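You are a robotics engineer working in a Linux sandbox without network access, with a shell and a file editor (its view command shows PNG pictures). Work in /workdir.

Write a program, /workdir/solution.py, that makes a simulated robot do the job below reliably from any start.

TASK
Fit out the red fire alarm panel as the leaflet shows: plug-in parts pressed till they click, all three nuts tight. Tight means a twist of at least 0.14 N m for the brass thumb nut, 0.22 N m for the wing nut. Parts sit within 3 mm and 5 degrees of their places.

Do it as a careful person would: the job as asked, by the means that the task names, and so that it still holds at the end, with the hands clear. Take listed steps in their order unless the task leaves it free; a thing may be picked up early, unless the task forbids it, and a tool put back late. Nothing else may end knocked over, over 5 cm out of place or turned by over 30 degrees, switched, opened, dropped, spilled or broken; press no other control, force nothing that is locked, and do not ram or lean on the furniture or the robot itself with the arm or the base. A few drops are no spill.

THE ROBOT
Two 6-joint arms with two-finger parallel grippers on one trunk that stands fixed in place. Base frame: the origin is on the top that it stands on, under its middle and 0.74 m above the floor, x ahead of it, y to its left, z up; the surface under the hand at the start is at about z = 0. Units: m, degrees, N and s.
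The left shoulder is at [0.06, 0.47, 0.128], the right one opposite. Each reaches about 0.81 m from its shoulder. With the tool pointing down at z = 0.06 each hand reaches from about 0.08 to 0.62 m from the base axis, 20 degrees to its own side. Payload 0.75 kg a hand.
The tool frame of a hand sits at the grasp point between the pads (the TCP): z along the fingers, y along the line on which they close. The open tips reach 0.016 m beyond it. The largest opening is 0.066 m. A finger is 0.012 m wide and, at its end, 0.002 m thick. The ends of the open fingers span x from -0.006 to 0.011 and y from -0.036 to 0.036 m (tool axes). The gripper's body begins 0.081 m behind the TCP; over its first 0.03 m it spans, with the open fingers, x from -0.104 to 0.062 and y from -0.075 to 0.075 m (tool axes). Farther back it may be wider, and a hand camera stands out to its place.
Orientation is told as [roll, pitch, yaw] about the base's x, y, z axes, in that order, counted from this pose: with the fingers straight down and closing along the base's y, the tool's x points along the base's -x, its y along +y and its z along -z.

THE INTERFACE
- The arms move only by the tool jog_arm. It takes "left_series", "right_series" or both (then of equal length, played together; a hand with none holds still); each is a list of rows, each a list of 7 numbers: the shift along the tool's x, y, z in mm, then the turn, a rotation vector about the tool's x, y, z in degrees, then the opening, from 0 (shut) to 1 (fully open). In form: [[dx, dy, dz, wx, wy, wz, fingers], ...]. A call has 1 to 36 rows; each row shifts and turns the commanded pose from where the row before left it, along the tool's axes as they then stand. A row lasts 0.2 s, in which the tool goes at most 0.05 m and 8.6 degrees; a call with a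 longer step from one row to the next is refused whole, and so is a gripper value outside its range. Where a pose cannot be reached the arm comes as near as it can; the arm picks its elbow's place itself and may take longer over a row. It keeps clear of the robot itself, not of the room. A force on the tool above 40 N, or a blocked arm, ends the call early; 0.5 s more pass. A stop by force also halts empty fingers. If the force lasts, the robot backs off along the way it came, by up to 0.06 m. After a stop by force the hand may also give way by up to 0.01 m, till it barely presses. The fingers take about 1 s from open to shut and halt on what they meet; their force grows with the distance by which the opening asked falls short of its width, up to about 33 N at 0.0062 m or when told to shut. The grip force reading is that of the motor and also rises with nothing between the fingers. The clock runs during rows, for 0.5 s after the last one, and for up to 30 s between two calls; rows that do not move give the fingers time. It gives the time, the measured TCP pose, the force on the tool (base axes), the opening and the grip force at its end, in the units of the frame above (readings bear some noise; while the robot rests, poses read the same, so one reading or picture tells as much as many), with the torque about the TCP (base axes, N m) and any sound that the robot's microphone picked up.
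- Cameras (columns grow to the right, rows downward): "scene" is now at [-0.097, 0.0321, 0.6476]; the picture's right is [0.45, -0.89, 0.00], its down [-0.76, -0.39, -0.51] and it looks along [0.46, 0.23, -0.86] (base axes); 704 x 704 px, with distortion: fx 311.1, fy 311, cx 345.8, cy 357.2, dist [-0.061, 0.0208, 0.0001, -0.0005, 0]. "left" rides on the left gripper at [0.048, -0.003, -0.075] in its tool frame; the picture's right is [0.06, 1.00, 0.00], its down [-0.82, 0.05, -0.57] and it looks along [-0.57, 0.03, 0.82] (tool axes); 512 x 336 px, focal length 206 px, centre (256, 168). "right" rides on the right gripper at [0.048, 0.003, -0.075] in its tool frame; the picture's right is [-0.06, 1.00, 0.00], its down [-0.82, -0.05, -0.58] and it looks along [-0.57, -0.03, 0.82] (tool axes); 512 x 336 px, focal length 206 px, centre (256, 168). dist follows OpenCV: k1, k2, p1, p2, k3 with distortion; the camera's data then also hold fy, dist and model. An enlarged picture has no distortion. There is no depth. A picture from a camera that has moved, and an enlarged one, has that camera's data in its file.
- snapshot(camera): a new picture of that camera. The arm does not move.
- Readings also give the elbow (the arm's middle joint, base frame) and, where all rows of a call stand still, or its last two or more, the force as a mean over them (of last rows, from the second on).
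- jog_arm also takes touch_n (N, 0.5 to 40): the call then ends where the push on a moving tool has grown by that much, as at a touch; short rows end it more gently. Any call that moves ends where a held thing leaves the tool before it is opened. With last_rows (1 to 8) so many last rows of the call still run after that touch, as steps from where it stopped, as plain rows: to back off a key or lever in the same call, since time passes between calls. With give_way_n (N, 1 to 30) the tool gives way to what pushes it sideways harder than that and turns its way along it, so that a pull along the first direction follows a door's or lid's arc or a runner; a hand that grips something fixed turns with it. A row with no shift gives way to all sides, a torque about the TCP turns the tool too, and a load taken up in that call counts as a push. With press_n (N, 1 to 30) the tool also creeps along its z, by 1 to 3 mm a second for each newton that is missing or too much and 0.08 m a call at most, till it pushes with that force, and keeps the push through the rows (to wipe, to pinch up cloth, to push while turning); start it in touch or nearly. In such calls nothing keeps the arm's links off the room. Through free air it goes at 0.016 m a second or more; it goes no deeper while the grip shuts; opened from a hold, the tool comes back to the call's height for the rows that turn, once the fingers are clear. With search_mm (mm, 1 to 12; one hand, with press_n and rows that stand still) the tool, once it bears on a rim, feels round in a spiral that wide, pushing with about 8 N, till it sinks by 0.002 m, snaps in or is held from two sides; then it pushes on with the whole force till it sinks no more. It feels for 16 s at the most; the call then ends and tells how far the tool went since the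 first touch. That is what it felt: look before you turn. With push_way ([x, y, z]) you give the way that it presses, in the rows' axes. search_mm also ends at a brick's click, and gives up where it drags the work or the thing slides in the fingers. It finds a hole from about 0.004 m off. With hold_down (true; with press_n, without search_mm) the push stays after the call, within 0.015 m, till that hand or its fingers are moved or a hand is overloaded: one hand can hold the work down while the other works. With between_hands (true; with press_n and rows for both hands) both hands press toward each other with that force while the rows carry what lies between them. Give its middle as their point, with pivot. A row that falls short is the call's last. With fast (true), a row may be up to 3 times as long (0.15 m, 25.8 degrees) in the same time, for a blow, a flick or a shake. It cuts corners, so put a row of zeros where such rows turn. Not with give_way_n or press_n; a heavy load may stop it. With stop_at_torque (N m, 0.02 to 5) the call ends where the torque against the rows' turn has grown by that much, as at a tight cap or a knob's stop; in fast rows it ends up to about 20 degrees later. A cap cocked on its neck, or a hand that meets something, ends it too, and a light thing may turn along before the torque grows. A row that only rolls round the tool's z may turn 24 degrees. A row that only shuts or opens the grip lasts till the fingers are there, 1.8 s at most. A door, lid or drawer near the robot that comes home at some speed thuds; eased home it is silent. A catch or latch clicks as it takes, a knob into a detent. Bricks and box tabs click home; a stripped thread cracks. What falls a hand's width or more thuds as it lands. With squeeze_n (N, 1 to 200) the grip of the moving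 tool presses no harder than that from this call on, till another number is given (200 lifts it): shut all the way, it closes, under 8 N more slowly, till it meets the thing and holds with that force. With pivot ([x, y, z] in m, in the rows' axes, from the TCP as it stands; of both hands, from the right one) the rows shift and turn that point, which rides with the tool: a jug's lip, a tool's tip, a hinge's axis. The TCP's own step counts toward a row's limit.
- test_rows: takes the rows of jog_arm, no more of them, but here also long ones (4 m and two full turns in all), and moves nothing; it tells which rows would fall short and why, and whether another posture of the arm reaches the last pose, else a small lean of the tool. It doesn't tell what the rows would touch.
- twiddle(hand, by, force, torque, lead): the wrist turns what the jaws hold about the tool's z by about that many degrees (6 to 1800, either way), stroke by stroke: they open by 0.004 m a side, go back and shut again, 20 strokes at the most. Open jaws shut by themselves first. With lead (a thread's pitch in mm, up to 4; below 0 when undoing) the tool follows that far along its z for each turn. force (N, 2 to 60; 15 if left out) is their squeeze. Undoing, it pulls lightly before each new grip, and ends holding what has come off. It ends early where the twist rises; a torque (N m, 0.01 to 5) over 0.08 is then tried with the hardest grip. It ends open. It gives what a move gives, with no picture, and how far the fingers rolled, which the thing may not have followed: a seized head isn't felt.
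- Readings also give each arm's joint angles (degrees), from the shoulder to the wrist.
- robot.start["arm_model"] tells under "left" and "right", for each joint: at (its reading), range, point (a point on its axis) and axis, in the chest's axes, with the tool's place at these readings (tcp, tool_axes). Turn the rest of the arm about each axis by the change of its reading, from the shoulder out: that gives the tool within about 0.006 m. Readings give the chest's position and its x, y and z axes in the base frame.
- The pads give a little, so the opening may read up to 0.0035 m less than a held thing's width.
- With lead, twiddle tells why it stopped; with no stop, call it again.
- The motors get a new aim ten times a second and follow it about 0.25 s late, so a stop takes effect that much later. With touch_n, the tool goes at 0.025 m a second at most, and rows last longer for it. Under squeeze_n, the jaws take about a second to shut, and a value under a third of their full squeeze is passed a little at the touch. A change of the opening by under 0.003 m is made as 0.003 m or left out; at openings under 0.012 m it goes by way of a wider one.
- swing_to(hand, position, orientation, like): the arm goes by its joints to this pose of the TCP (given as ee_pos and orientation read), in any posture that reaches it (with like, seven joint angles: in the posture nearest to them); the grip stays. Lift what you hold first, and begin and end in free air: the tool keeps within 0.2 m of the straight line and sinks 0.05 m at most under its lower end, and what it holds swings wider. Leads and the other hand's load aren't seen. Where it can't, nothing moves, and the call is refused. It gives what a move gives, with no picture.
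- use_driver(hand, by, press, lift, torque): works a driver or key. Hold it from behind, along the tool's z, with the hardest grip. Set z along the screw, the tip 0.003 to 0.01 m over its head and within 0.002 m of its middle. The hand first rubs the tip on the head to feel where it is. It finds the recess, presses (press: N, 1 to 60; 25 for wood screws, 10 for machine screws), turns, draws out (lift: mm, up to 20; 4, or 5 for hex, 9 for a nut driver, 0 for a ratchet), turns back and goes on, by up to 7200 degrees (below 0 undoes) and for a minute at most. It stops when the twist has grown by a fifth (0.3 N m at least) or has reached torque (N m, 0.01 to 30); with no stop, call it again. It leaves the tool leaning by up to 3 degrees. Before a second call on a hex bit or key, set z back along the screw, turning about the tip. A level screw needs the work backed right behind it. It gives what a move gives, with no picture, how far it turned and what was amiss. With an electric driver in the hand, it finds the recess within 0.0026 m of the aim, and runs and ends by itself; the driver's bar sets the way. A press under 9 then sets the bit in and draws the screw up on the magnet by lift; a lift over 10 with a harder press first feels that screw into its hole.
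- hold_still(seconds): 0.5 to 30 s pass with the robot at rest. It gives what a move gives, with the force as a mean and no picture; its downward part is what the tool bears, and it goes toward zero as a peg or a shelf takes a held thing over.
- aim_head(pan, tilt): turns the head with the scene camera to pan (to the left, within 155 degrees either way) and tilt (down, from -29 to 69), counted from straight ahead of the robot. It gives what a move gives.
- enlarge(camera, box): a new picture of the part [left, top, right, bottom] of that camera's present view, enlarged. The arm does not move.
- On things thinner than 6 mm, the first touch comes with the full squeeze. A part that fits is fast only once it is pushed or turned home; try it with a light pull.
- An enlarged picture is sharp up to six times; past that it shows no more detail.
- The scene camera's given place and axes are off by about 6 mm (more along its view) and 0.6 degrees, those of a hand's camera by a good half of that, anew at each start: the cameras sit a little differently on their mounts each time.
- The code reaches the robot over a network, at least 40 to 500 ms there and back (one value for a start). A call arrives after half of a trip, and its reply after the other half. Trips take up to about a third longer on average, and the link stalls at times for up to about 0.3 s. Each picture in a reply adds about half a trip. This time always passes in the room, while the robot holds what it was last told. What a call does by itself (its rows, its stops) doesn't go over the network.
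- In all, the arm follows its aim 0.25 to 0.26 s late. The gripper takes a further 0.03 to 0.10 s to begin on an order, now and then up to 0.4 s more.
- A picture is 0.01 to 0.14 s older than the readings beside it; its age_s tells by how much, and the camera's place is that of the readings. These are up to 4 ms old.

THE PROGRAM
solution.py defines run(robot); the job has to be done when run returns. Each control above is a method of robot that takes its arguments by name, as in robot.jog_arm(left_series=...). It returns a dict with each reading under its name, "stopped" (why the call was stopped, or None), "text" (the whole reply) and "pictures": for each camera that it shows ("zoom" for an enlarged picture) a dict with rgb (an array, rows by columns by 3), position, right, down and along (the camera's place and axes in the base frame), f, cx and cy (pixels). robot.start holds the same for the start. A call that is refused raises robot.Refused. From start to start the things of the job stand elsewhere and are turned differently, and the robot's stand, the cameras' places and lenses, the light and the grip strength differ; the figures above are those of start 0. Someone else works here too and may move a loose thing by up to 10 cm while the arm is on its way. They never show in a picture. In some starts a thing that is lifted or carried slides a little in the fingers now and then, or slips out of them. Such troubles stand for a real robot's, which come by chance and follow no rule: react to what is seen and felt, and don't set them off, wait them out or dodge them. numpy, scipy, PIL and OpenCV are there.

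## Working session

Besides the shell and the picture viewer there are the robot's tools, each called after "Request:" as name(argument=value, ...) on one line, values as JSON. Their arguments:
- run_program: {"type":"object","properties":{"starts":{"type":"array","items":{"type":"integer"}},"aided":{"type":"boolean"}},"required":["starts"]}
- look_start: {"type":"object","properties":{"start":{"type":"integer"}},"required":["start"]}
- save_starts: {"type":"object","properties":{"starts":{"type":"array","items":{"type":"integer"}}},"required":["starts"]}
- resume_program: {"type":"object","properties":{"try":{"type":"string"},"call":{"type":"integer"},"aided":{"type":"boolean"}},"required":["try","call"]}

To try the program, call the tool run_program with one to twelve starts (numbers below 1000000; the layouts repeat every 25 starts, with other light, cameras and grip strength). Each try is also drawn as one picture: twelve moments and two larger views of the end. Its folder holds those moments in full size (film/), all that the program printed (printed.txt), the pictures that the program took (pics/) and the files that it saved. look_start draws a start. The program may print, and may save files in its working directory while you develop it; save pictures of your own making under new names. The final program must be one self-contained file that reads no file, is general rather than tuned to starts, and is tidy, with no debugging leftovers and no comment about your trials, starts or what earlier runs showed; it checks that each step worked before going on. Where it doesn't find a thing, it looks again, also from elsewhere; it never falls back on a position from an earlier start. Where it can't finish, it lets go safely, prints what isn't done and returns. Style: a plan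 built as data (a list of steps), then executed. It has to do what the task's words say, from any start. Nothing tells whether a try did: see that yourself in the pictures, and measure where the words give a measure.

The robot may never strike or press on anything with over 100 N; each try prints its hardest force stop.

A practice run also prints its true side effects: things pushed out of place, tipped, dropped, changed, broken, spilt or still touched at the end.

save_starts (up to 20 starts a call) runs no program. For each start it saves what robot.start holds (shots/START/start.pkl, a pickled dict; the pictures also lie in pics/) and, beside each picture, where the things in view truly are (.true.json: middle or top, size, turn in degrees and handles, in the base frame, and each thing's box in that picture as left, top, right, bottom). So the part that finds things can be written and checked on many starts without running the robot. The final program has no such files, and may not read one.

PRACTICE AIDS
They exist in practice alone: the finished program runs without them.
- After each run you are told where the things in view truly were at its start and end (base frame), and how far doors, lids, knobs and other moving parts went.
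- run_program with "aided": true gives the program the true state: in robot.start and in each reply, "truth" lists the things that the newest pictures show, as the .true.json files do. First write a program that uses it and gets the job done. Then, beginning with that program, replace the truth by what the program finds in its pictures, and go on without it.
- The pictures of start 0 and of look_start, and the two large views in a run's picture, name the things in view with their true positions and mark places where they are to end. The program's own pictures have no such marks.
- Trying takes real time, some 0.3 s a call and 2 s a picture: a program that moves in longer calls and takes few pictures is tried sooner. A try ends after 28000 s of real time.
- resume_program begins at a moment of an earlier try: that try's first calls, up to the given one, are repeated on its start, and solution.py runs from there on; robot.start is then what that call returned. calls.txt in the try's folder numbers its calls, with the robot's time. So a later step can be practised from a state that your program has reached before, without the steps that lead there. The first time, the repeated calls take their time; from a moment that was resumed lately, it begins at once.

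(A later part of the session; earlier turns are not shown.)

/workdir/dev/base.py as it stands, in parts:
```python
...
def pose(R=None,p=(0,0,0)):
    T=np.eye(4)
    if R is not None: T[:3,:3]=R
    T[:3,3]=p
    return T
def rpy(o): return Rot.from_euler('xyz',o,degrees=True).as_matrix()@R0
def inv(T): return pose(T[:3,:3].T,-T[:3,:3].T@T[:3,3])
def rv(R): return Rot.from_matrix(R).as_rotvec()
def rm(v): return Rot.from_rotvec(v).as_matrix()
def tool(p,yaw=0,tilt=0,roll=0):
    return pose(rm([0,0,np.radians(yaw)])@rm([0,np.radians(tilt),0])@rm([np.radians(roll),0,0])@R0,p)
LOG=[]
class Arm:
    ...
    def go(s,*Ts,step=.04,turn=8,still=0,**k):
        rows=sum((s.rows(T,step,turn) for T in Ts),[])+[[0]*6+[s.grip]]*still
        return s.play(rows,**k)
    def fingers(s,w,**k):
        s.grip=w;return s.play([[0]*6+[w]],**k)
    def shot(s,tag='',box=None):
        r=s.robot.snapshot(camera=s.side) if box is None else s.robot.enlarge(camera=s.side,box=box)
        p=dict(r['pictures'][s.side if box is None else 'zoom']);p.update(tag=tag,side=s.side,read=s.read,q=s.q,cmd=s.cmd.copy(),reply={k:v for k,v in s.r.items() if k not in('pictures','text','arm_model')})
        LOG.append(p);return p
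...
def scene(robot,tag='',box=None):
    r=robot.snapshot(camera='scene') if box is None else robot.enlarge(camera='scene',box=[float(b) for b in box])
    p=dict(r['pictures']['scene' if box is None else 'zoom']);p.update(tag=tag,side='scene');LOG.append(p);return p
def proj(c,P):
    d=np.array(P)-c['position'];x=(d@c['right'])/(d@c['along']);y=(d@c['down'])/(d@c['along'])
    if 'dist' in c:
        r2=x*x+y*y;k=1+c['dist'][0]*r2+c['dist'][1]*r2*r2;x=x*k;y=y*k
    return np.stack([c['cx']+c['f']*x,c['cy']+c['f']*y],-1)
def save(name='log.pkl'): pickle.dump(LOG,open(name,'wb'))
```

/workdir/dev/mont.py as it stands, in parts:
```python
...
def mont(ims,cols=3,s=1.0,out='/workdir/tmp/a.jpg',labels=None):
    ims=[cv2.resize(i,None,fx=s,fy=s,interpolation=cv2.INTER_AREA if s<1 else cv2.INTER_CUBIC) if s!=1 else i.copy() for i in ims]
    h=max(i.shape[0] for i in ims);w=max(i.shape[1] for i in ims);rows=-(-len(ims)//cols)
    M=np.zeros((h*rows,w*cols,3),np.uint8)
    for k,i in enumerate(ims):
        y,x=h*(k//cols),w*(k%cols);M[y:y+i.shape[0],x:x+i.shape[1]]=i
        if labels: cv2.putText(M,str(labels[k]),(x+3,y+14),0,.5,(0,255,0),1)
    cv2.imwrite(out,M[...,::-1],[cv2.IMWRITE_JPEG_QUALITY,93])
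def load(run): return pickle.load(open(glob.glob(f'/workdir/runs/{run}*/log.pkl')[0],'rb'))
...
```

View /workdir/tmp/b.jpg

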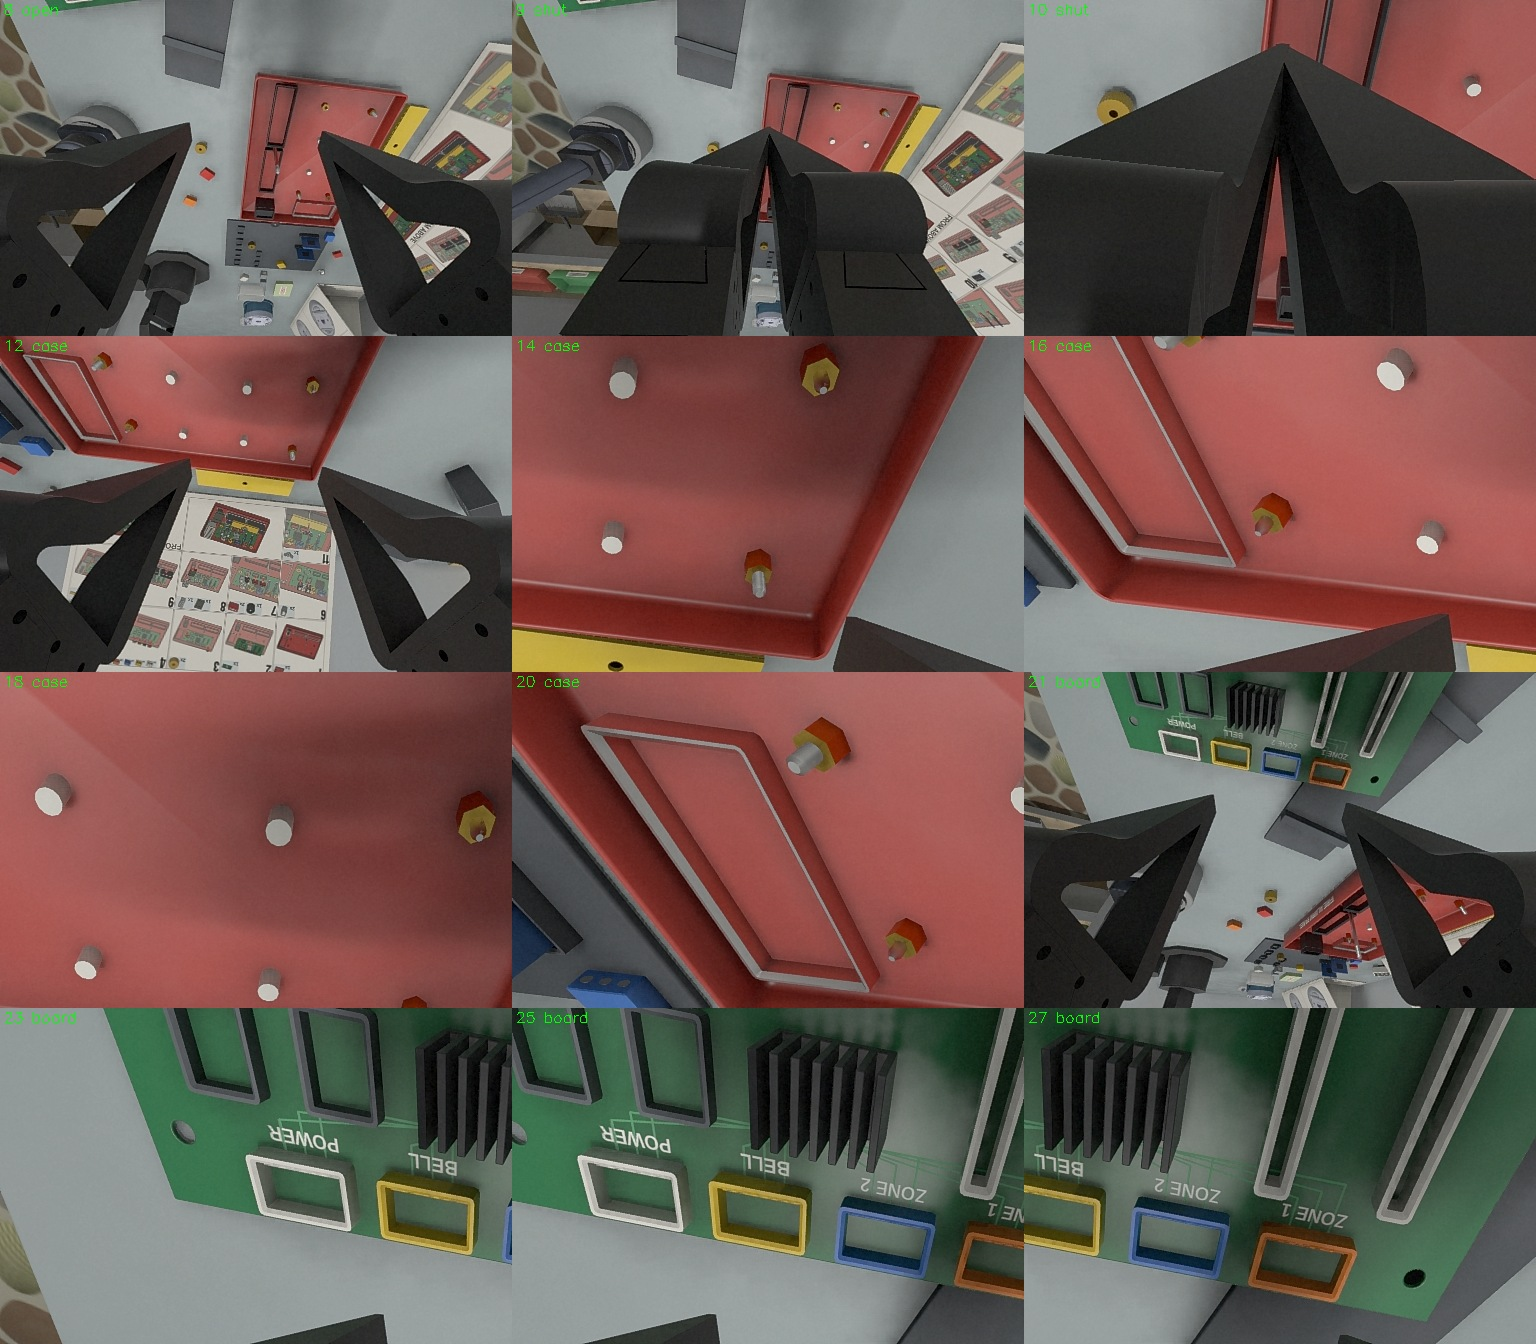

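View /workdir/tmp/a.jpg

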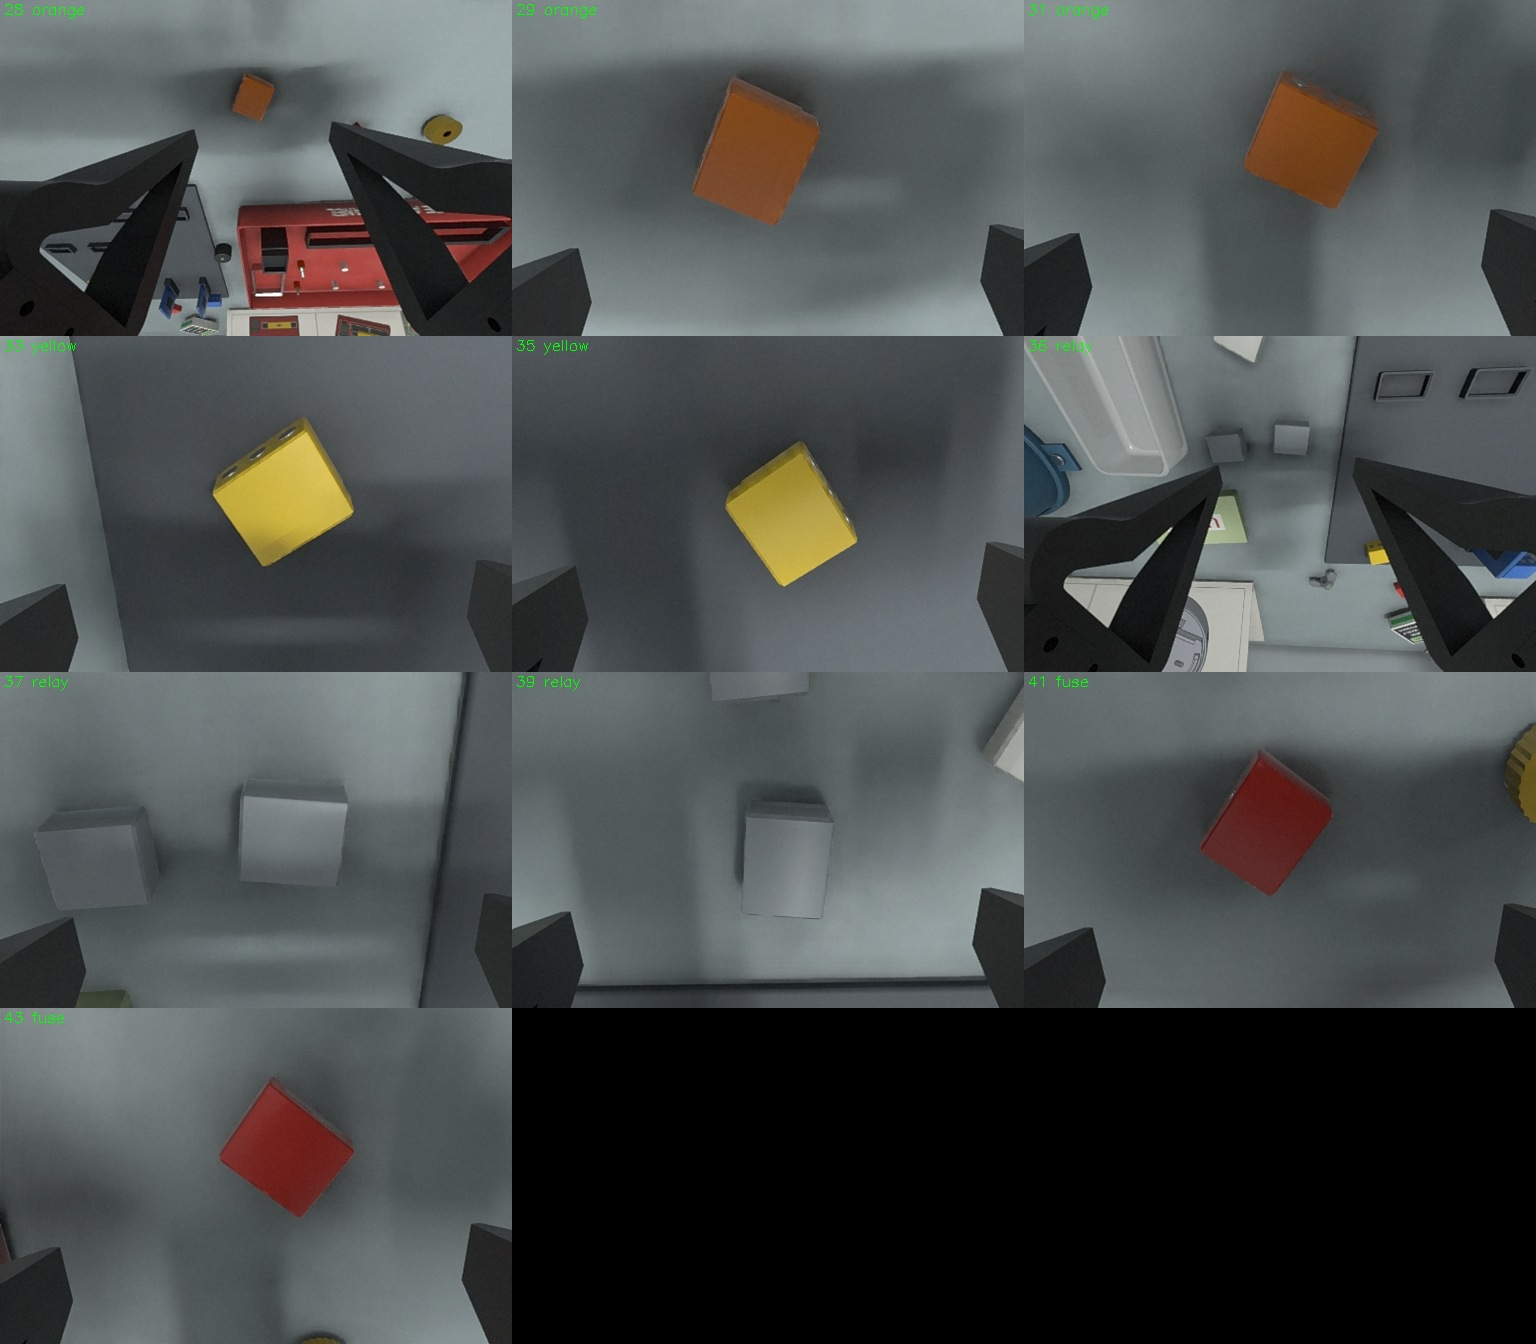

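```bash
cd /workdir && cat > tmp/t.py <<'EOF'
exec(open('/workdir/dev/base.py').read())
for i in range(12):
    s=pickle.load(open(f'shots/{i}/start.pkl','rb'))
    out=[]
    for side in('left','right'):
        T=pose(rpy(s[side+'_orientation']),s[side+'_ee_pos']);c=s['pictures'][side]
        C=pose(np.stack([c['right'],c['down'],c['along']],1),c['position'])
        M=inv(T)@C
        out.append(f"{(M[:3,3]*1000).round(1)} {np.degrees(rv(M[:3,:3])).round(1)} f{c['f']} {c['rgb'].shape[:2]}")
    c=s['pictures']['scene']
    print(i,*out,c['f'],c['cx'],c['cy'],c['dist'],s['arm_model']['left']['point'][1],s['arm_model']['right']['point'][1])
    m=s['arm_model']['right'];P=np.array(m['point']);print('    ',np.linalg.norm(P[3]-P[1]).round(4),np.linalg.norm(P[5]-P[3]).round(4),np.linalg.norm(m['tcp']-P[5]).round(4), (np.array(m['tool_axes'])@(m['tcp']-P[5])).round(4))
EOF
python3 tmp/t.py
cat > dev/e2.py <<'EOF'
def run(robot):
    L=Arm(robot,'left');R=Arm(robot,'right')
    rng=np.random.default_rng(1)
    tr={t['name']:t for t in robot.start['truth']}
    C=np.array(tr['red panel case']['centre']);B=np.array(tr['main circuit board']['centre'])
    home={'left':tool([.3,.45,.25]),'right':tool([.3,-.45,.25])}
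    for A in (L,R): A.go(home[A.side])
    c=scene(robot,'s')
    for P,h in ((C,85),(C+[.04,.07,0],50),(C+[.04,-.07,0],50),(C+[-.04,.07,0],50),(C+[-.04,-.07,0],50)):
        u,v=proj(c,P);scene(robot,'case',[u-h,v-h,u+h,v+h])
    def view(A,P,yaw,tilt,d,roll=0):
        T=tool([0,0,0],yaw,tilt,roll)
        ray=np.array([-.25,0,.97])
        T[:3,3]=P-T[:3,:3]@(np.array([.048,0,-.075])+ray*d)
        return T
    def ok(A,T):
        sh=np.array([.06,.47 if A.side=='left' else -.47,.128]);w=T[:3,3]-.2*T[:3,2]
        return .2<np.linalg.norm(w-sh)<.585 and T[2,3]>.115 and T[0,3]<.46
    for A,sg in ((L,1),(R,-1)):
        n=0
        while n<26:
            T=view(A,C+[rng.uniform(-.05,.05),rng.uniform(-.08,.08),-.03],-sg*50+rng.uniform(-110,110),rng.uniform(-15,25),rng.uniform(.2,.33),rng.uniform(-25,25))
            if not ok(A,T): continue
            n+=1
            A.go(T,still=3);A.shot('case')
            if n%2==0:
                A.shot('case',[0,0,256,168]);A.shot('case',[256,0,512,168])
            else: A.shot('case',[128,0,384,168])
        A.go(home[A.side])
    n=0
    while n<10:
        T=view(L,B+[rng.uniform(-.05,.05),rng.uniform(-.02,.02),0],-80+rng.uniform(-130,130),rng.uniform(-10,20),rng.uniform(.17,.22),rng.uniform(-15,15))
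        if not ok(L,T): continue
        n+=1
        L.go(T,still=3);L.shot('board');L.shot('board',[40,0,276,155]);L.shot('board',[236,0,472,155])
    L.go(tool([.3,.25,.2],0))
    for w in (1,.8,.6,.45,.3,.15,0):
        L.fingers(w);L.go(still=2);L.shot('fingers');L.shot('fingers',[171,90,341,202])
    save()
EOF
cat dev/base.py dev/e2.py > solution.py
```

```text
0 [ 48.4  -2.7 -75. ] [-28.  -26.3  83.6] f205.7 (336, 512) [ 47.5   1.3 -74.2] [-26.9 -28.4  90.2] f205.7 (336, 512) 311.1 345.8 357.2 [-0.061   0.0208  0.0001 -0.0005  0.    ] [0.06, 0.47, 0.0] [0.06, -0.47, 0.0]
     0.3059 0.3 0.1997 [ 0.     -0.      0.1997]
1 [ 48.1  -2.1 -74.8] [-28.2 -26.4  83.6] f205.7 (336, 512) [ 49.5   2.3 -74.2] [-27.  -28.5  90.2] f205.7 (336, 512) 333.2 345.8 357.2 [-0.061   0.0208  0.0001 -0.0005  0.    ] [0.06, 0.47, 0.0] [0.06, -0.47, 0.0]
     0.3058 0.3 0.1998 [0.0001 0.     0.1998]
2 [ 47.3  -3.1 -75. ] [-28.  -26.4  83.6] f205.7 (336, 512) [ 47.8   4.6 -74. ] [-26.9 -28.5  90.2] f205.7 (336, 512) 367.4 345.8 357.2 [-0.061   0.0208  0.0001 -0.0005  0.    ] [0.06, 0.47, 0.0] [0.06, -0.47, 0.0]
     0.3059 0.3 0.1997 [0.     0.     0.1997]
3 [ 48.3  -2.5 -74.9] [-28.1 -26.4  83.6] f205.7 (336, 512) [ 48.7   2.  -74.4] [-26.9 -28.5  90.2] f205.7 (336, 512) 380.6 345.8 357.2 [-0.061   0.0208  0.0001 -0.0005  0.    ] [0.06, 0.47, 0.0] [0.06, -0.47, 0.0]
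     0.3058 0.3001 0.1997 [ 0.     -0.0001  0.1997]
4 [ 48.5  -3.  -74.7] [-28.2 -26.6  83.8] f205.7 (336, 512) [ 47.4   2.1 -74.4] [-26.9 -28.7  90.3] f205.7 (336, 512) 341.2 345.8 357.2 [-0.061   0.0208  0.0001 -0.0005  0.    ] [0.06, 0.47, 0.0] [0.06, -0.47, 0.0]
     0.3058 0.3001 0.1998 [ 0.0001 -0.      0.1998]
5 [ 47.7  -2.8 -74.9] [-28.2 -26.4  83.7] f205.7 (336, 512) [ 49.    3.7 -74.3] [-27.  -28.5  90.2] f205.7 (336, 512) 309.0 345.8 357.2 [-0.061   0.0208  0.0001 -0.0005  0.    ] [0.06, 0.47, 0.0] [0.06, -0.47, 0.0]
     0.3059 0.3001 0.1998 [ 0.0001 -0.      0.1998]
6 [ 47.6  -3.4 -75. ] [-28.2 -26.5  83.6] f205.7 (336, 512) [ 47.4   4.1 -74.1] [-26.9 -28.6  90.2] f205.7 (336, 512) 384.1 345.8 357.2 [-0.061   0.0208  0.0001 -0.0005  0.    ] [0.06, 0.47, 0.0] [0.06, -0.47, 0.0]
     0.3059 0.3001 0.1997 [ 0.0001 -0.0001  0.1997]
7 [ 48.4  -3.  -74.8] [-28.1 -26.4  83.6] f205.7 (336, 512) [ 46.6   2.2 -74.2] [-26.9 -28.5  90.2] f205.7 (336, 512) 387.2 345.8 357.2 [-0.061   0.0208  0.0001 -0.0005  0.    ] [0.06, 0.47, 0.0] [0.06, -0.47, 0.0]
     0.3059 0.3 0.1998 [ 0.     -0.0001  0.1998]
8 [ 48.6  -3.  -75. ] [-28.  -26.5  83.6] f205.7 (336, 512) [ 47.1   1.6 -74.2] [-26.9 -28.5  90.2] f205.7 (336, 512) 296.4 345.8 357.2 [-0.061   0.0208  0.0001 -0.0005  0.    ] [0.06, 0.47, 0.0] [0.06, -0.47, 0.0]
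     0.3058 0.3001 0.1997 [ 0.0001 -0.      0.1997]
9 [ 48.2  -2.8 -75. ] [-28.2 -26.5  83.7] f205.7 (336, 512) [ 48.3   1.6 -74.4] [-26.9 -28.6  90.3] f205.7 (336, 512) 389.7 345.8 357.2 [-0.061   0.0208  0.0001 -0.0005  0.    ] [0.06, 0.47, 0.0] [0.06, -0.47, 0.0]
     0.3059 0.3 0.1997 [ 0.0001 -0.      0.1997]
10 [ 48.2  -2.5 -74.8] [-28.1 -26.4  83.4] f205.7 (336, 512) [ 48.4   1.9 -74.1] [-26.9 -28.5  90. ] f205.7 (336, 512) 310.9 345.8 357.2 [-0.061   0.0208  0.0001 -0.0005  0.    ] [0.06, 0.47, 0.0] [0.06, -0.47, 0.0]
     0.3059 0.3 0.1997 [ 0.0001 -0.      0.1997]
11 [ 48.4  -3.1 -75. ] [-28.1 -26.4  83.7] f205.7 (336, 512) [ 46.5   2.5 -74.2] [-26.8 -28.5  90.2] f205.7 (336, 512) 327.6 345.8 357.2 [-0.061   0.0208  0.0001 -0.0005  0.    ] [0.06, 0.47, 0.0] [0.06, -0.47, 0.0]
     0.3059 0.2999 0.1998 [0.0001 0.     0.1998]
```

Request:
run_program(starts=[5,6], aided=true)

```text
start 5: the program ran to its end; ended at 306 s after 261 calls; force stops 0; side effects: none; picture: runs/006_start5/film.png
truly, at the start (base frame, m): red panel case middle [0.343, -0.008, 0.042], turned -90.0 degrees; main circuit board middle [0.158, 0.296, 0.024], turned -11.0 degrees; standby battery middle [0.501, 0.345, 0.031], turned 179.0 degrees; standby battery middle [0.49, 0.183, 0.031], turned -88.0 degrees; power supply middle [0.382, 0.336, 0.023], turned 170.0 degrees; yellow battery strap middle [0.501, -0.068, 0.006], turned -90.0 degrees; orange terminal plug middle [0.287, -0.251, 0.013], turned -75.0 degrees; blue terminal plug middle [0.462, -0.24, 0.013], turned 81.0 degrees; yellow terminal plug middle [0.148, -0.079, 0.007], turned -89.0 degrees; white terminal plug middle [0.321, -0.48, 0.007], turned -123.0 degrees; blue zone card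 middle [0.42, -0.237, 0.026], turned -90.0 degrees; blue zone card middle [0.42, -0.289, 0.026], turned -90.0 degrees; grey relay middle [0.105, -0.087, 0.008], turned -19.0 degrees; grey relay middle [0.213, -0.34, 0.014], turned 177.0 degrees; red fuse carrier middle [0.533, -0.301, 0.005], turned 154.0 degrees; red fuse carrier middle [0.165, -0.324, 0.005], turned -43.0 degrees
truly, at the end (base frame, m): red panel case middle [0.343, -0.008, 0.042], turned -90.0 degrees; main circuit board middle [0.158, 0.296, 0.024], turned -11.0 degrees; standby battery middle [0.501, 0.345, 0.031], turned 179.0 degrees; standby battery middle [0.49, 0.183, 0.031], turned -88.0 degrees; power supply middle [0.382, 0.336, 0.023], turned 170.0 degrees; yellow battery strap middle [0.501, -0.068, 0.006], turned -90.0 degrees; orange terminal plug middle [0.287, -0.251, 0.013], turned -75.0 degrees; yellow terminal plug middle [0.148, -0.079, 0.007], turned -89.0 degrees; white terminal plug middle [0.321, -0.48, 0.007], turned -123.0 degrees; blue zone card middle [0.42, -0.289, 0.026], turned -90.0 degrees; grey relay middle [0.105, -0.087, 0.008], turned -19.0 degrees; grey relay middle [0.213, -0.34, 0.014], turned 177.0 degrees; red fuse carrier middle [0.533, -0.301, 0.005], turned 154.0 degrees; red fuse carrier middle [0.165, -0.324, 0.005], turned -43.0 degrees; round buzzer middle [0.288, -0.364, 0.014], turned 75.0 degrees; wing nut middle [0.345, -0.428, 0.008], turned -173.0 degrees

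start 6: the program ran to its end; ended at 252 s after 261 calls; force stops 0; side effects: none; picture: runs/006_start6/film.png
truly, at the start (base frame, m): red panel case middle [0.35, -0.02, 0.042], turned -90.0 degrees; main circuit board middle [0.223, 0.291, 0.029], turned -118.0 degrees; standby battery middle [0.405, 0.402, 0.031], turned -25.0 degrees; standby battery middle [0.583, 0.345, 0.031], turned 25.0 degrees; power supply middle [0.391, 0.223, 0.023], turned 102.0 degrees; yellow battery strap middle [0.548, 0.249, 0.006], turned 173.0 degrees; orange terminal plug middle [0.421, -0.388, 0.013], turned 114.0 degrees; blue terminal plug middle [0.428, -0.321, 0.013], turned -41.0 degrees; yellow terminal plug middle [0.136, -0.312, 0.007], turned 44.0 degrees; white terminal plug middle [0.641, -0.395, 0.007], turned 158.0 degrees; blue zone card middle [0.42, -0.237, 0.026], turned -90.0 degrees; blue zone card middle [0.42, -0.289, 0.026], turned -90.0 degrees; grey relay middle [0.182, 0.053, 0.008], turned 57.0 degrees; grey relay middle [0.467, -0.473, 0.008], turned -135.0 degrees; red fuse carrier middle [0.437, -0.203, 0.009], turned -177.0 degrees; red fuse carrier middle [0.175, -0.098, 0.005], turned 110.0 degrees
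truly, at the end (base frame, m): red panel case middle [0.35, -0.02, 0.042], turned -90.0 degrees; main circuit board middle [0.223, 0.291, 0.029], turned -118.0 degrees; standby battery middle [0.405, 0.402, 0.031], turned -25.0 degrees; standby battery middle [0.583, 0.345, 0.031], turned 25.0 degrees; power supply middle [0.391, 0.223, 0.023], turned 102.0 degrees; yellow battery strap middle [0.548, 0.249, 0.006], turned 173.0 degrees; orange terminal plug middle [0.421, -0.388, 0.013], turned 114.0 degrees; blue terminal plug middle [0.428, -0.321, 0.013], turned -41.0 degrees; yellow terminal plug middle [0.136, -0.312, 0.007], turned 44.0 degrees; white terminal plug middle [0.641, -0.395, 0.007], turned 158.0 degrees; blue zone card middle [0.42, -0.237, 0.026], turned -90.0 degrees; blue zone card middle [0.42, -0.289, 0.026], turned -90.0 degrees; grey relay middle [0.182, 0.053, 0.008], turned 57.0 degrees; grey relay middle [0.467, -0.473, 0.008], turned -135.0 degrees; red fuse carrier middle [0.437, -0.203, 0.009], turned -177.0 degrees; red fuse carrier middle [0.175, -0.098, 0.005], turned 110.0 degrees
```

```bash
ls -la --time-style=full-iso /workdir/runs/00[67]*/ | grep -E "log|solution|runs"
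```

```text
/workdir/runs/006_start5/:
-rw-r--r-- 1 agent agent 99111401 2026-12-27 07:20:30.780791904 +0000 log.pkl
-rw-r--r-- 1 agent agent     5006 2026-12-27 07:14:20.130870607 +0000 solution.py
/workdir/runs/006_start6/:
-rw-r--r-- 1 agent agent 99111503 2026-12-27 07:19:45.452793940 +0000 log.pkl
-rw-r--r-- 1 agent agent     5006 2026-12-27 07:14:21.682989177 +0000 solution.py
```

```bash
cd /workdir && cat > dev/fit0.py <<'EOF'
exec(open('/workdir/dev/base.py').read())
import sys; sys.path.insert(0,'/workdir/dev')
from mont import mont, load
def campose(c): return pose(np.stack([c['right'],c['down'],c['along']],1),c['position'])
def rect(c,C,T,z,x0,x1,y0,y1,s):
    """top view of plane z of frame T; mm; s px/mm"""
    X,Y=np.meshgrid(np.arange(x0,x1,1/s),np.arange(y1,y0,-1/s))
    P=np.stack([X,Y,0*X+z],-1)/1000;M=inv(C)@T;Q=P@M[:3,:3].T+M[:3,3]
    return cv2.remap(c['rgb'],(c['cx']+c['f']*Q[...,0]/Q[...,2]).astype('f4'),(c['cy']+c['f']*Q[...,1]/Q[...,2]).astype('f4'),cv2.INTER_CUBIC)
def grid(im,x0,x1,y0,y1,s,d=20):
    im=im.copy()
    for x in range(int(np.ceil(x0/d))*d,int(x1),d):
        u=int(round((x-x0)*s));cv2.putText(im,str(x),(u+2,10),0,.35,(0,255,255),1)
        for y in range(int(np.ceil(y0/d))*d,int(y1),d):
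            v=int(round((y1-y)*s));cv2.drawMarker(im,(u,v),(0,255,255),cv2.MARKER_CROSS,5)
    for y in range(int(np.ceil(y0/d))*d,int(y1),d): cv2.putText(im,str(y),(0,int((y1-y)*s)),0,.35,(0,255,255),1)
    return im
EOF
python3 dev/mont.py 006_start6 | cut -c1-200;  python3 dev/mont.py 006_start6 2 3 4 5 -c 2
```

```text
[(0, 's', 384), (1, 'case', 1578), (2, 'case', 2692), (3, 'case', 2683), (4, 'case', 2695), (5, 'case', 2686), (6, 'case', 206), (7, 'case', 411), (8, 'case', 206), (9, 'case', 411), (10, 'case', 411)
```

View /workdir/tmp/a.jpg

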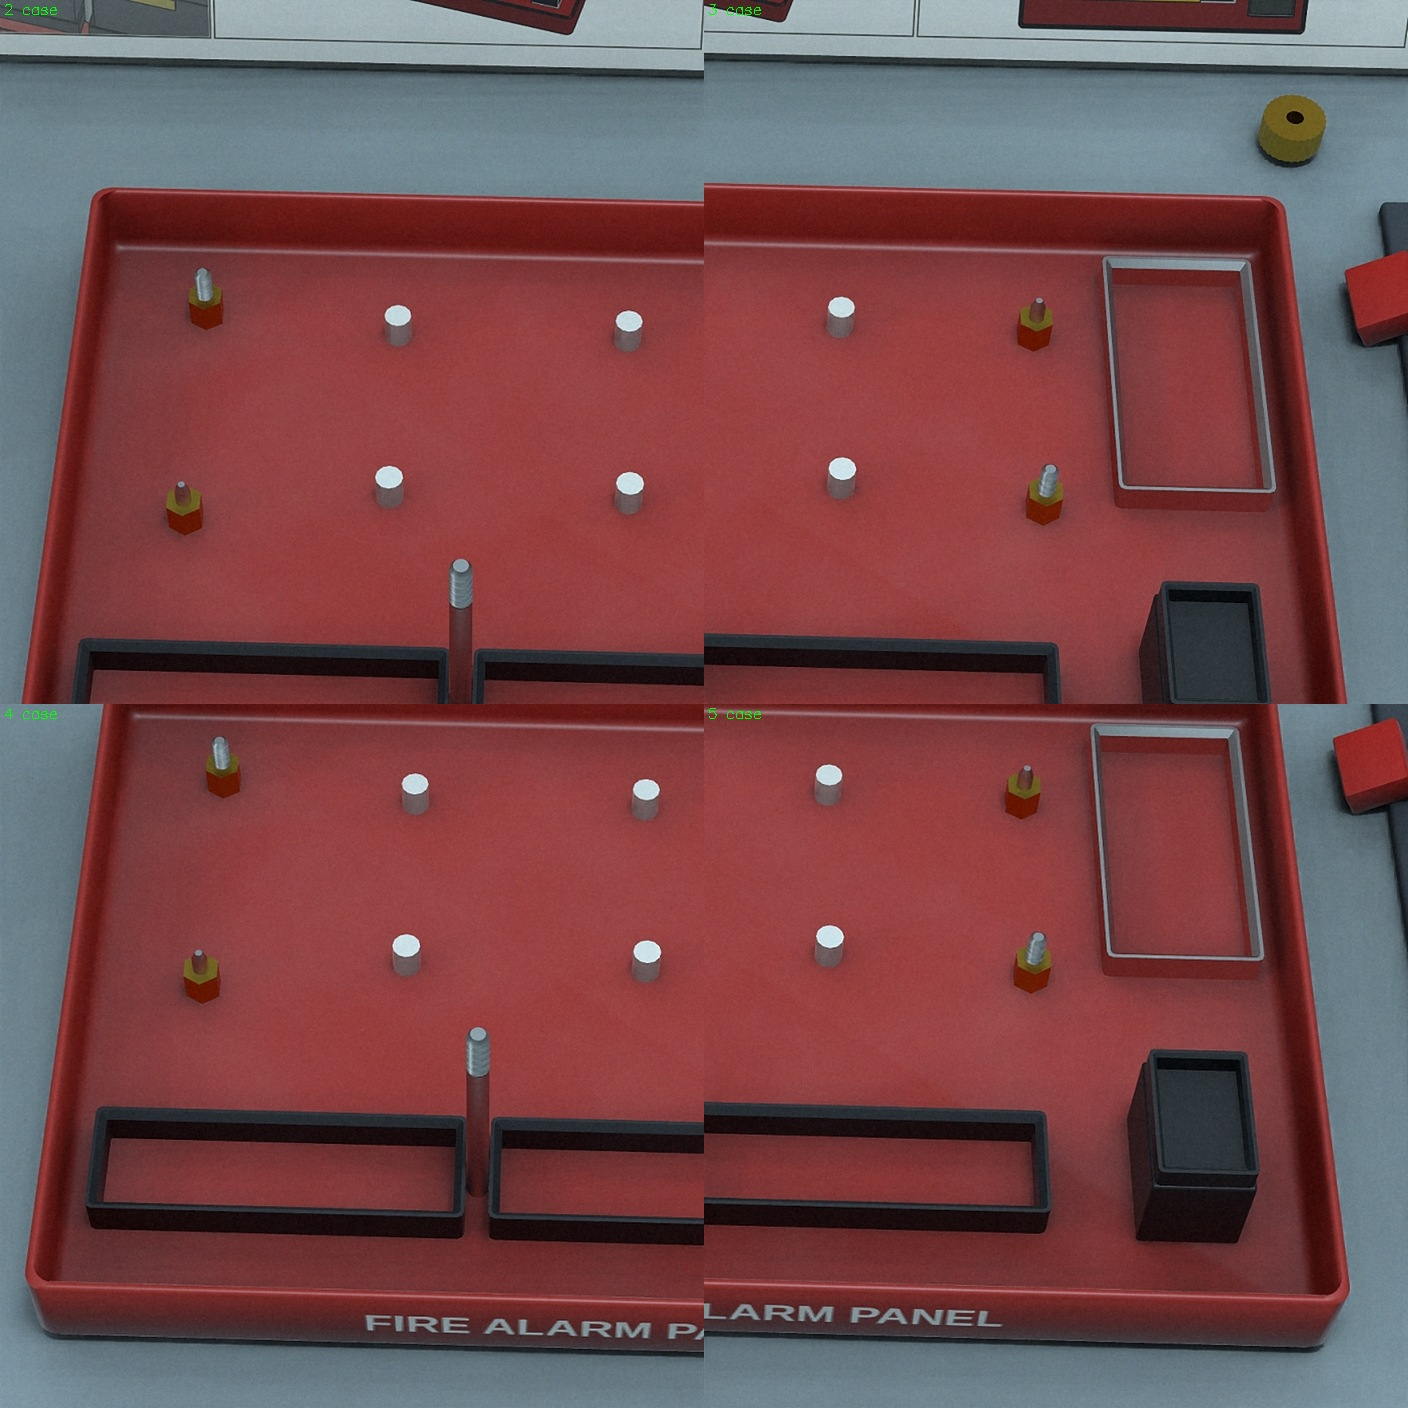

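```bash
cd /workdir && cat > tmp/t.py <<'EOF'
exec(open('dev/fit0.py').read())
L=load('006_start6')
T=pose(rm([0,0,-np.pi/2]),[.35,-.02,0])
def ray(u,v):
    i=2+(u>=704)+2*(v>=704);c=L[i];M=inv(T)@campose(c)
    return M[:3,3]*1000,M[:3,:3]@[(u%704-c['cx'])/c['f'],(v%704-c['cy'])/c['f'],1]
def at(u,v,z): o,d=ray(u,v);return o+d*(z-o[2])/d[2]
def h(b,t,z):
    B=at(*b,z);o,d=ray(*t);s=(B[:2]-o[:2])@d[:2]/(d[:2]@d[:2]);return B.round(1),(o+d*s).round(1)
print('front wall',h((370,1352),(370,1290),0))
for n,p in dict(fl=(93,186),fr=(1284,198),nl=(24,1282),nr=(1350,1298)).items(): print(n,at(*p,28))
print('far wall',h((400,251),(400,197),3))
for n,b,t in [('w1',(398,334),(398,318)),('w2',(628,339),(628,323)),('w3',(390,496),(389,478)),('w4',(629,502),(629,484)),('hexFL',(207,316),(205,297)),('studFL',(207,316),(202,273)),('hexNL',(185,522),(183,501)),('pinNL',(185,522),(181,485)),('pinFR',(1034,339),(1039,301)),('studNR',(1044,512),(1050,469)),('tall',(478,1189),(478,1034)),
 ('bat1 nl',(89,1227),(85,1208)),('bat1 nr',(464,1239),(464,1219)),('bat2 nl',(489,1240),(488,1220)),('bat2 nr',(1049,1232),(1051,1213)),('psu nl',(1105,975),(1103,958)),('psu nr',(1260,977),(1264,960)),('tower nl',(1137,1241),(1149,1187)),('tower nr',(1239,1242),(1256,1188)),('tower top',(1137,1241),(1153,1174))]:
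    print(n,*h(b,t,3))
for n,p,z in [('bat1 fl',(97,1106),13),('bat2 fr',(1047,1112),13),('psu fl',(1091,724),11),('psu fr',(1238,726),11),('tower fl',(1149,1050),40),('tower fr',(1248,1052),40),('tower nl',(1153,1174),40),('tower nr',(1260,1176),40)]: print(n,at(*p,z))
B=load('006_start6');print([(i,p['tag']) for i,p in enumerate(B) if p['tag']=='board'])
mont([B[i]['rgb'] for i in range(136,166,3)][:9],3,labels=range(136,166,3))
EOF
python3 tmp/t.py
```

```text
front wall (array([ -62.8, -107.6,    0. ]), array([ -61.7, -107.5,   35. ]))
fl [-154.2285  112.871    28.    ]
fr [144.7225 113.5774  28.    ]
nl [-152.7483 -104.657    28.    ]
nr [ 145.6456 -103.3266   28.    ]
far wall (array([-60.5, 111.6,   3. ]), array([-60. , 111.6,  28.3]))
w1 [-59.5  78.5   3. ] [-59.3  78.5  10.8]
w2 [10.9 79.1  3. ] [10.5 79.1 10.7]
w3 [-58.9  17.8   3. ] [-59.   17.8  12.1]
w4 [11.3 18.2  3. ] [10.8 18.3 12.1]
hexFL [-118.6   83.4    3. ] [-118.5   83.4   12.2]
studFL [-118.6   83.4    3. ] [-118.5   83.4   23.5]
hexNL [-118.2    6.4    3. ] [-117.9    6.4   13.6]
pinNL [-118.2    6.4    3. ] [-117.8    6.5   21.6]
pinFR [69.9 75.9  3. ] [69.4 76.  21.3]
studNR [70.4 11.7  3. ] [69.6 11.9 24.5]
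tall [-35.6 -57.6   3. ] [-35.6 -57.6  80.8]
bat1 nl [-142.3  -73.6    3. ] [-142.1  -73.5   13.4]
bat1 nr [-38.8 -73.6   3. ] [-38.8 -73.6  14.1]
bat2 nl [-32.  -73.7   3. ] [-32.3 -73.7  14.1]
bat2 nr [ 71.8 -72.5   3. ] [ 71.1 -72.3  13.2]
psu nl [91.9 14.2  3. ] [90.3 14.6 11. ]
psu nr [137.2  15.1   3. ] [136.8  15.3  11.5]
tower nl [ 95.8 -74.4   3. ] [ 94.7 -74.1  31.9]
tower nr [123.8 -73.7   3. ] [123.1 -73.4  32.1]
tower top [ 95.8 -74.4   3. ] [ 94.7 -74.1  38.7]
bat1 fl [-142.6565  -40.5009   13.    ]
bat2 fr [ 71.431  -39.8523  13.    ]
psu fl [ 91.3883 102.7205  11.    ]
psu fr [136.6418 103.5698  11.    ]
tower fl [ 95.9295 -35.8613  40.    ]
tower fr [122.6898 -35.5327  40.    ]
tower nl [ 94.4812 -74.8141  40.    ]
tower nr [122.557  -74.4001  40.    ]
[(136, 'board'), (137, 'board'), (138, 'board'), (139, 'board'), (140, 'board'), (141, 'board'), (142, 'board'), (143, 'board'), (144, 'board'), (145, 'board'), (146, 'board'), (147, 'board'), (148, 'board'), (149, 'board'), (150, 'board'), (151, 'board'), (152, 'board'), (153, 'board'), (154, 'board'), (155, 'board'), (156, 'board'), (157, 'board'), (158, 'board'), (159, 'board'), (160, 'board'), (161, 'board'), (162, 'board'), (163, 'board'), (164, 'board'), (165, 'board')]
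```

View /workdir/tmp/a.jpg

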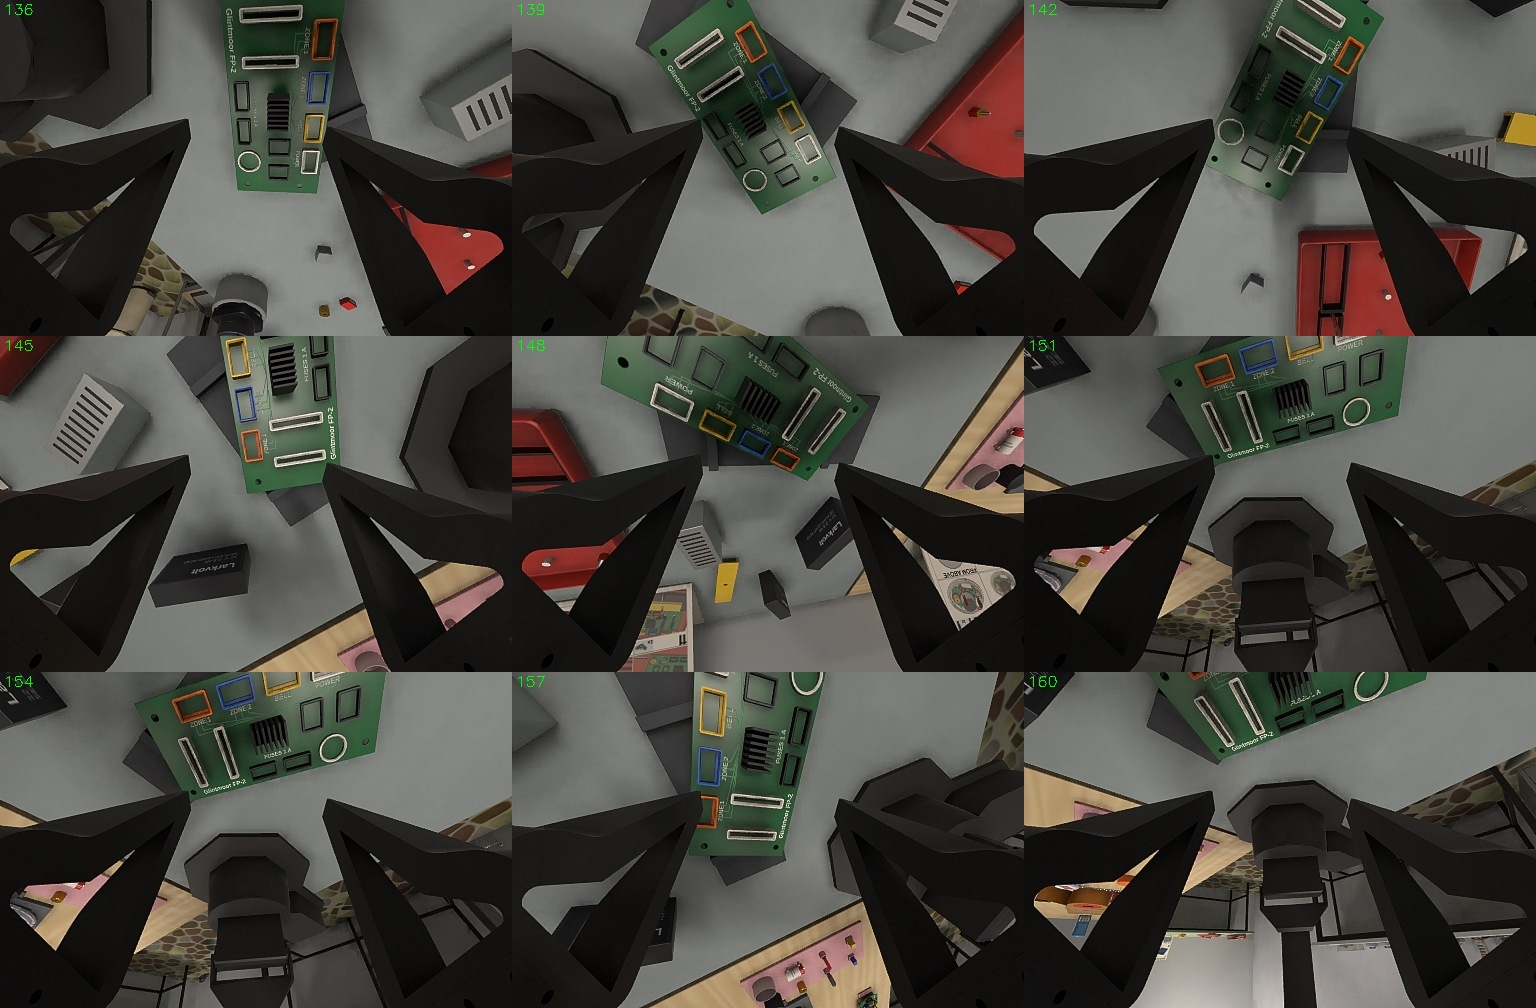

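```bash
cd /workdir
cat > dev/e3.py <<'EOF'
def run(robot):
    L=Arm(robot,'left');R=Arm(robot,'right')
    for A,s in ((L,1),(R,-1)): A.go(pose(A.cmd[:3,:3],[*A.cmd[:2,3],max(.25,A.cmd[2,3])]),tool([.24,.5*s,.30]))
    truth={}
    def zoom(tag,c,P,f):
        u,v=proj(c,P);h=352*c['f']/f;u=np.clip(u,h,704-h);v=np.clip(v,h,704-h)
        r=robot.enlarge(camera='scene',box=[float(x) for x in (u-h,v-h,u+h,v+h)])
        p=dict(r['pictures']['zoom']);p.update(tag=tag,side='scene',truth=r.get('truth'),pan=pan);p['rgb']=cv2.imencode('.jpg',p['rgb'],[1,97])[1];LOG.append(p)
        return r.get('truth') or []
    done=set()
    for pan,ys in ((45,(.66,.38)),(5,(.12,-.12)),(-30,(-.38,))):
        robot.aim_head(pan=pan,tilt=52);c=scene(robot,'s');c['pan']=pan
        seen={}
        for y in ys:
            for x in (.16,.48):
                for t in zoom('tile',c,[x,y,0],1150): seen[(t['name'],tuple(t['centre']))]=t
        for k,t in seen.items():
            if k not in done and 60<proj(c,t['centre'])[0]<644:
                done.add(k);zoom(t['name'],c,t['centre'],c['f']*(6 if max(t['size'])<.15 else 3.5))
        truth.update(seen)
    LOG.append(dict(tag='truth',f=0,truth=list(truth.values())))
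    save()
EOF
cat dev/base.py dev/e3.py > solution.py
```

```text
(no output)
```

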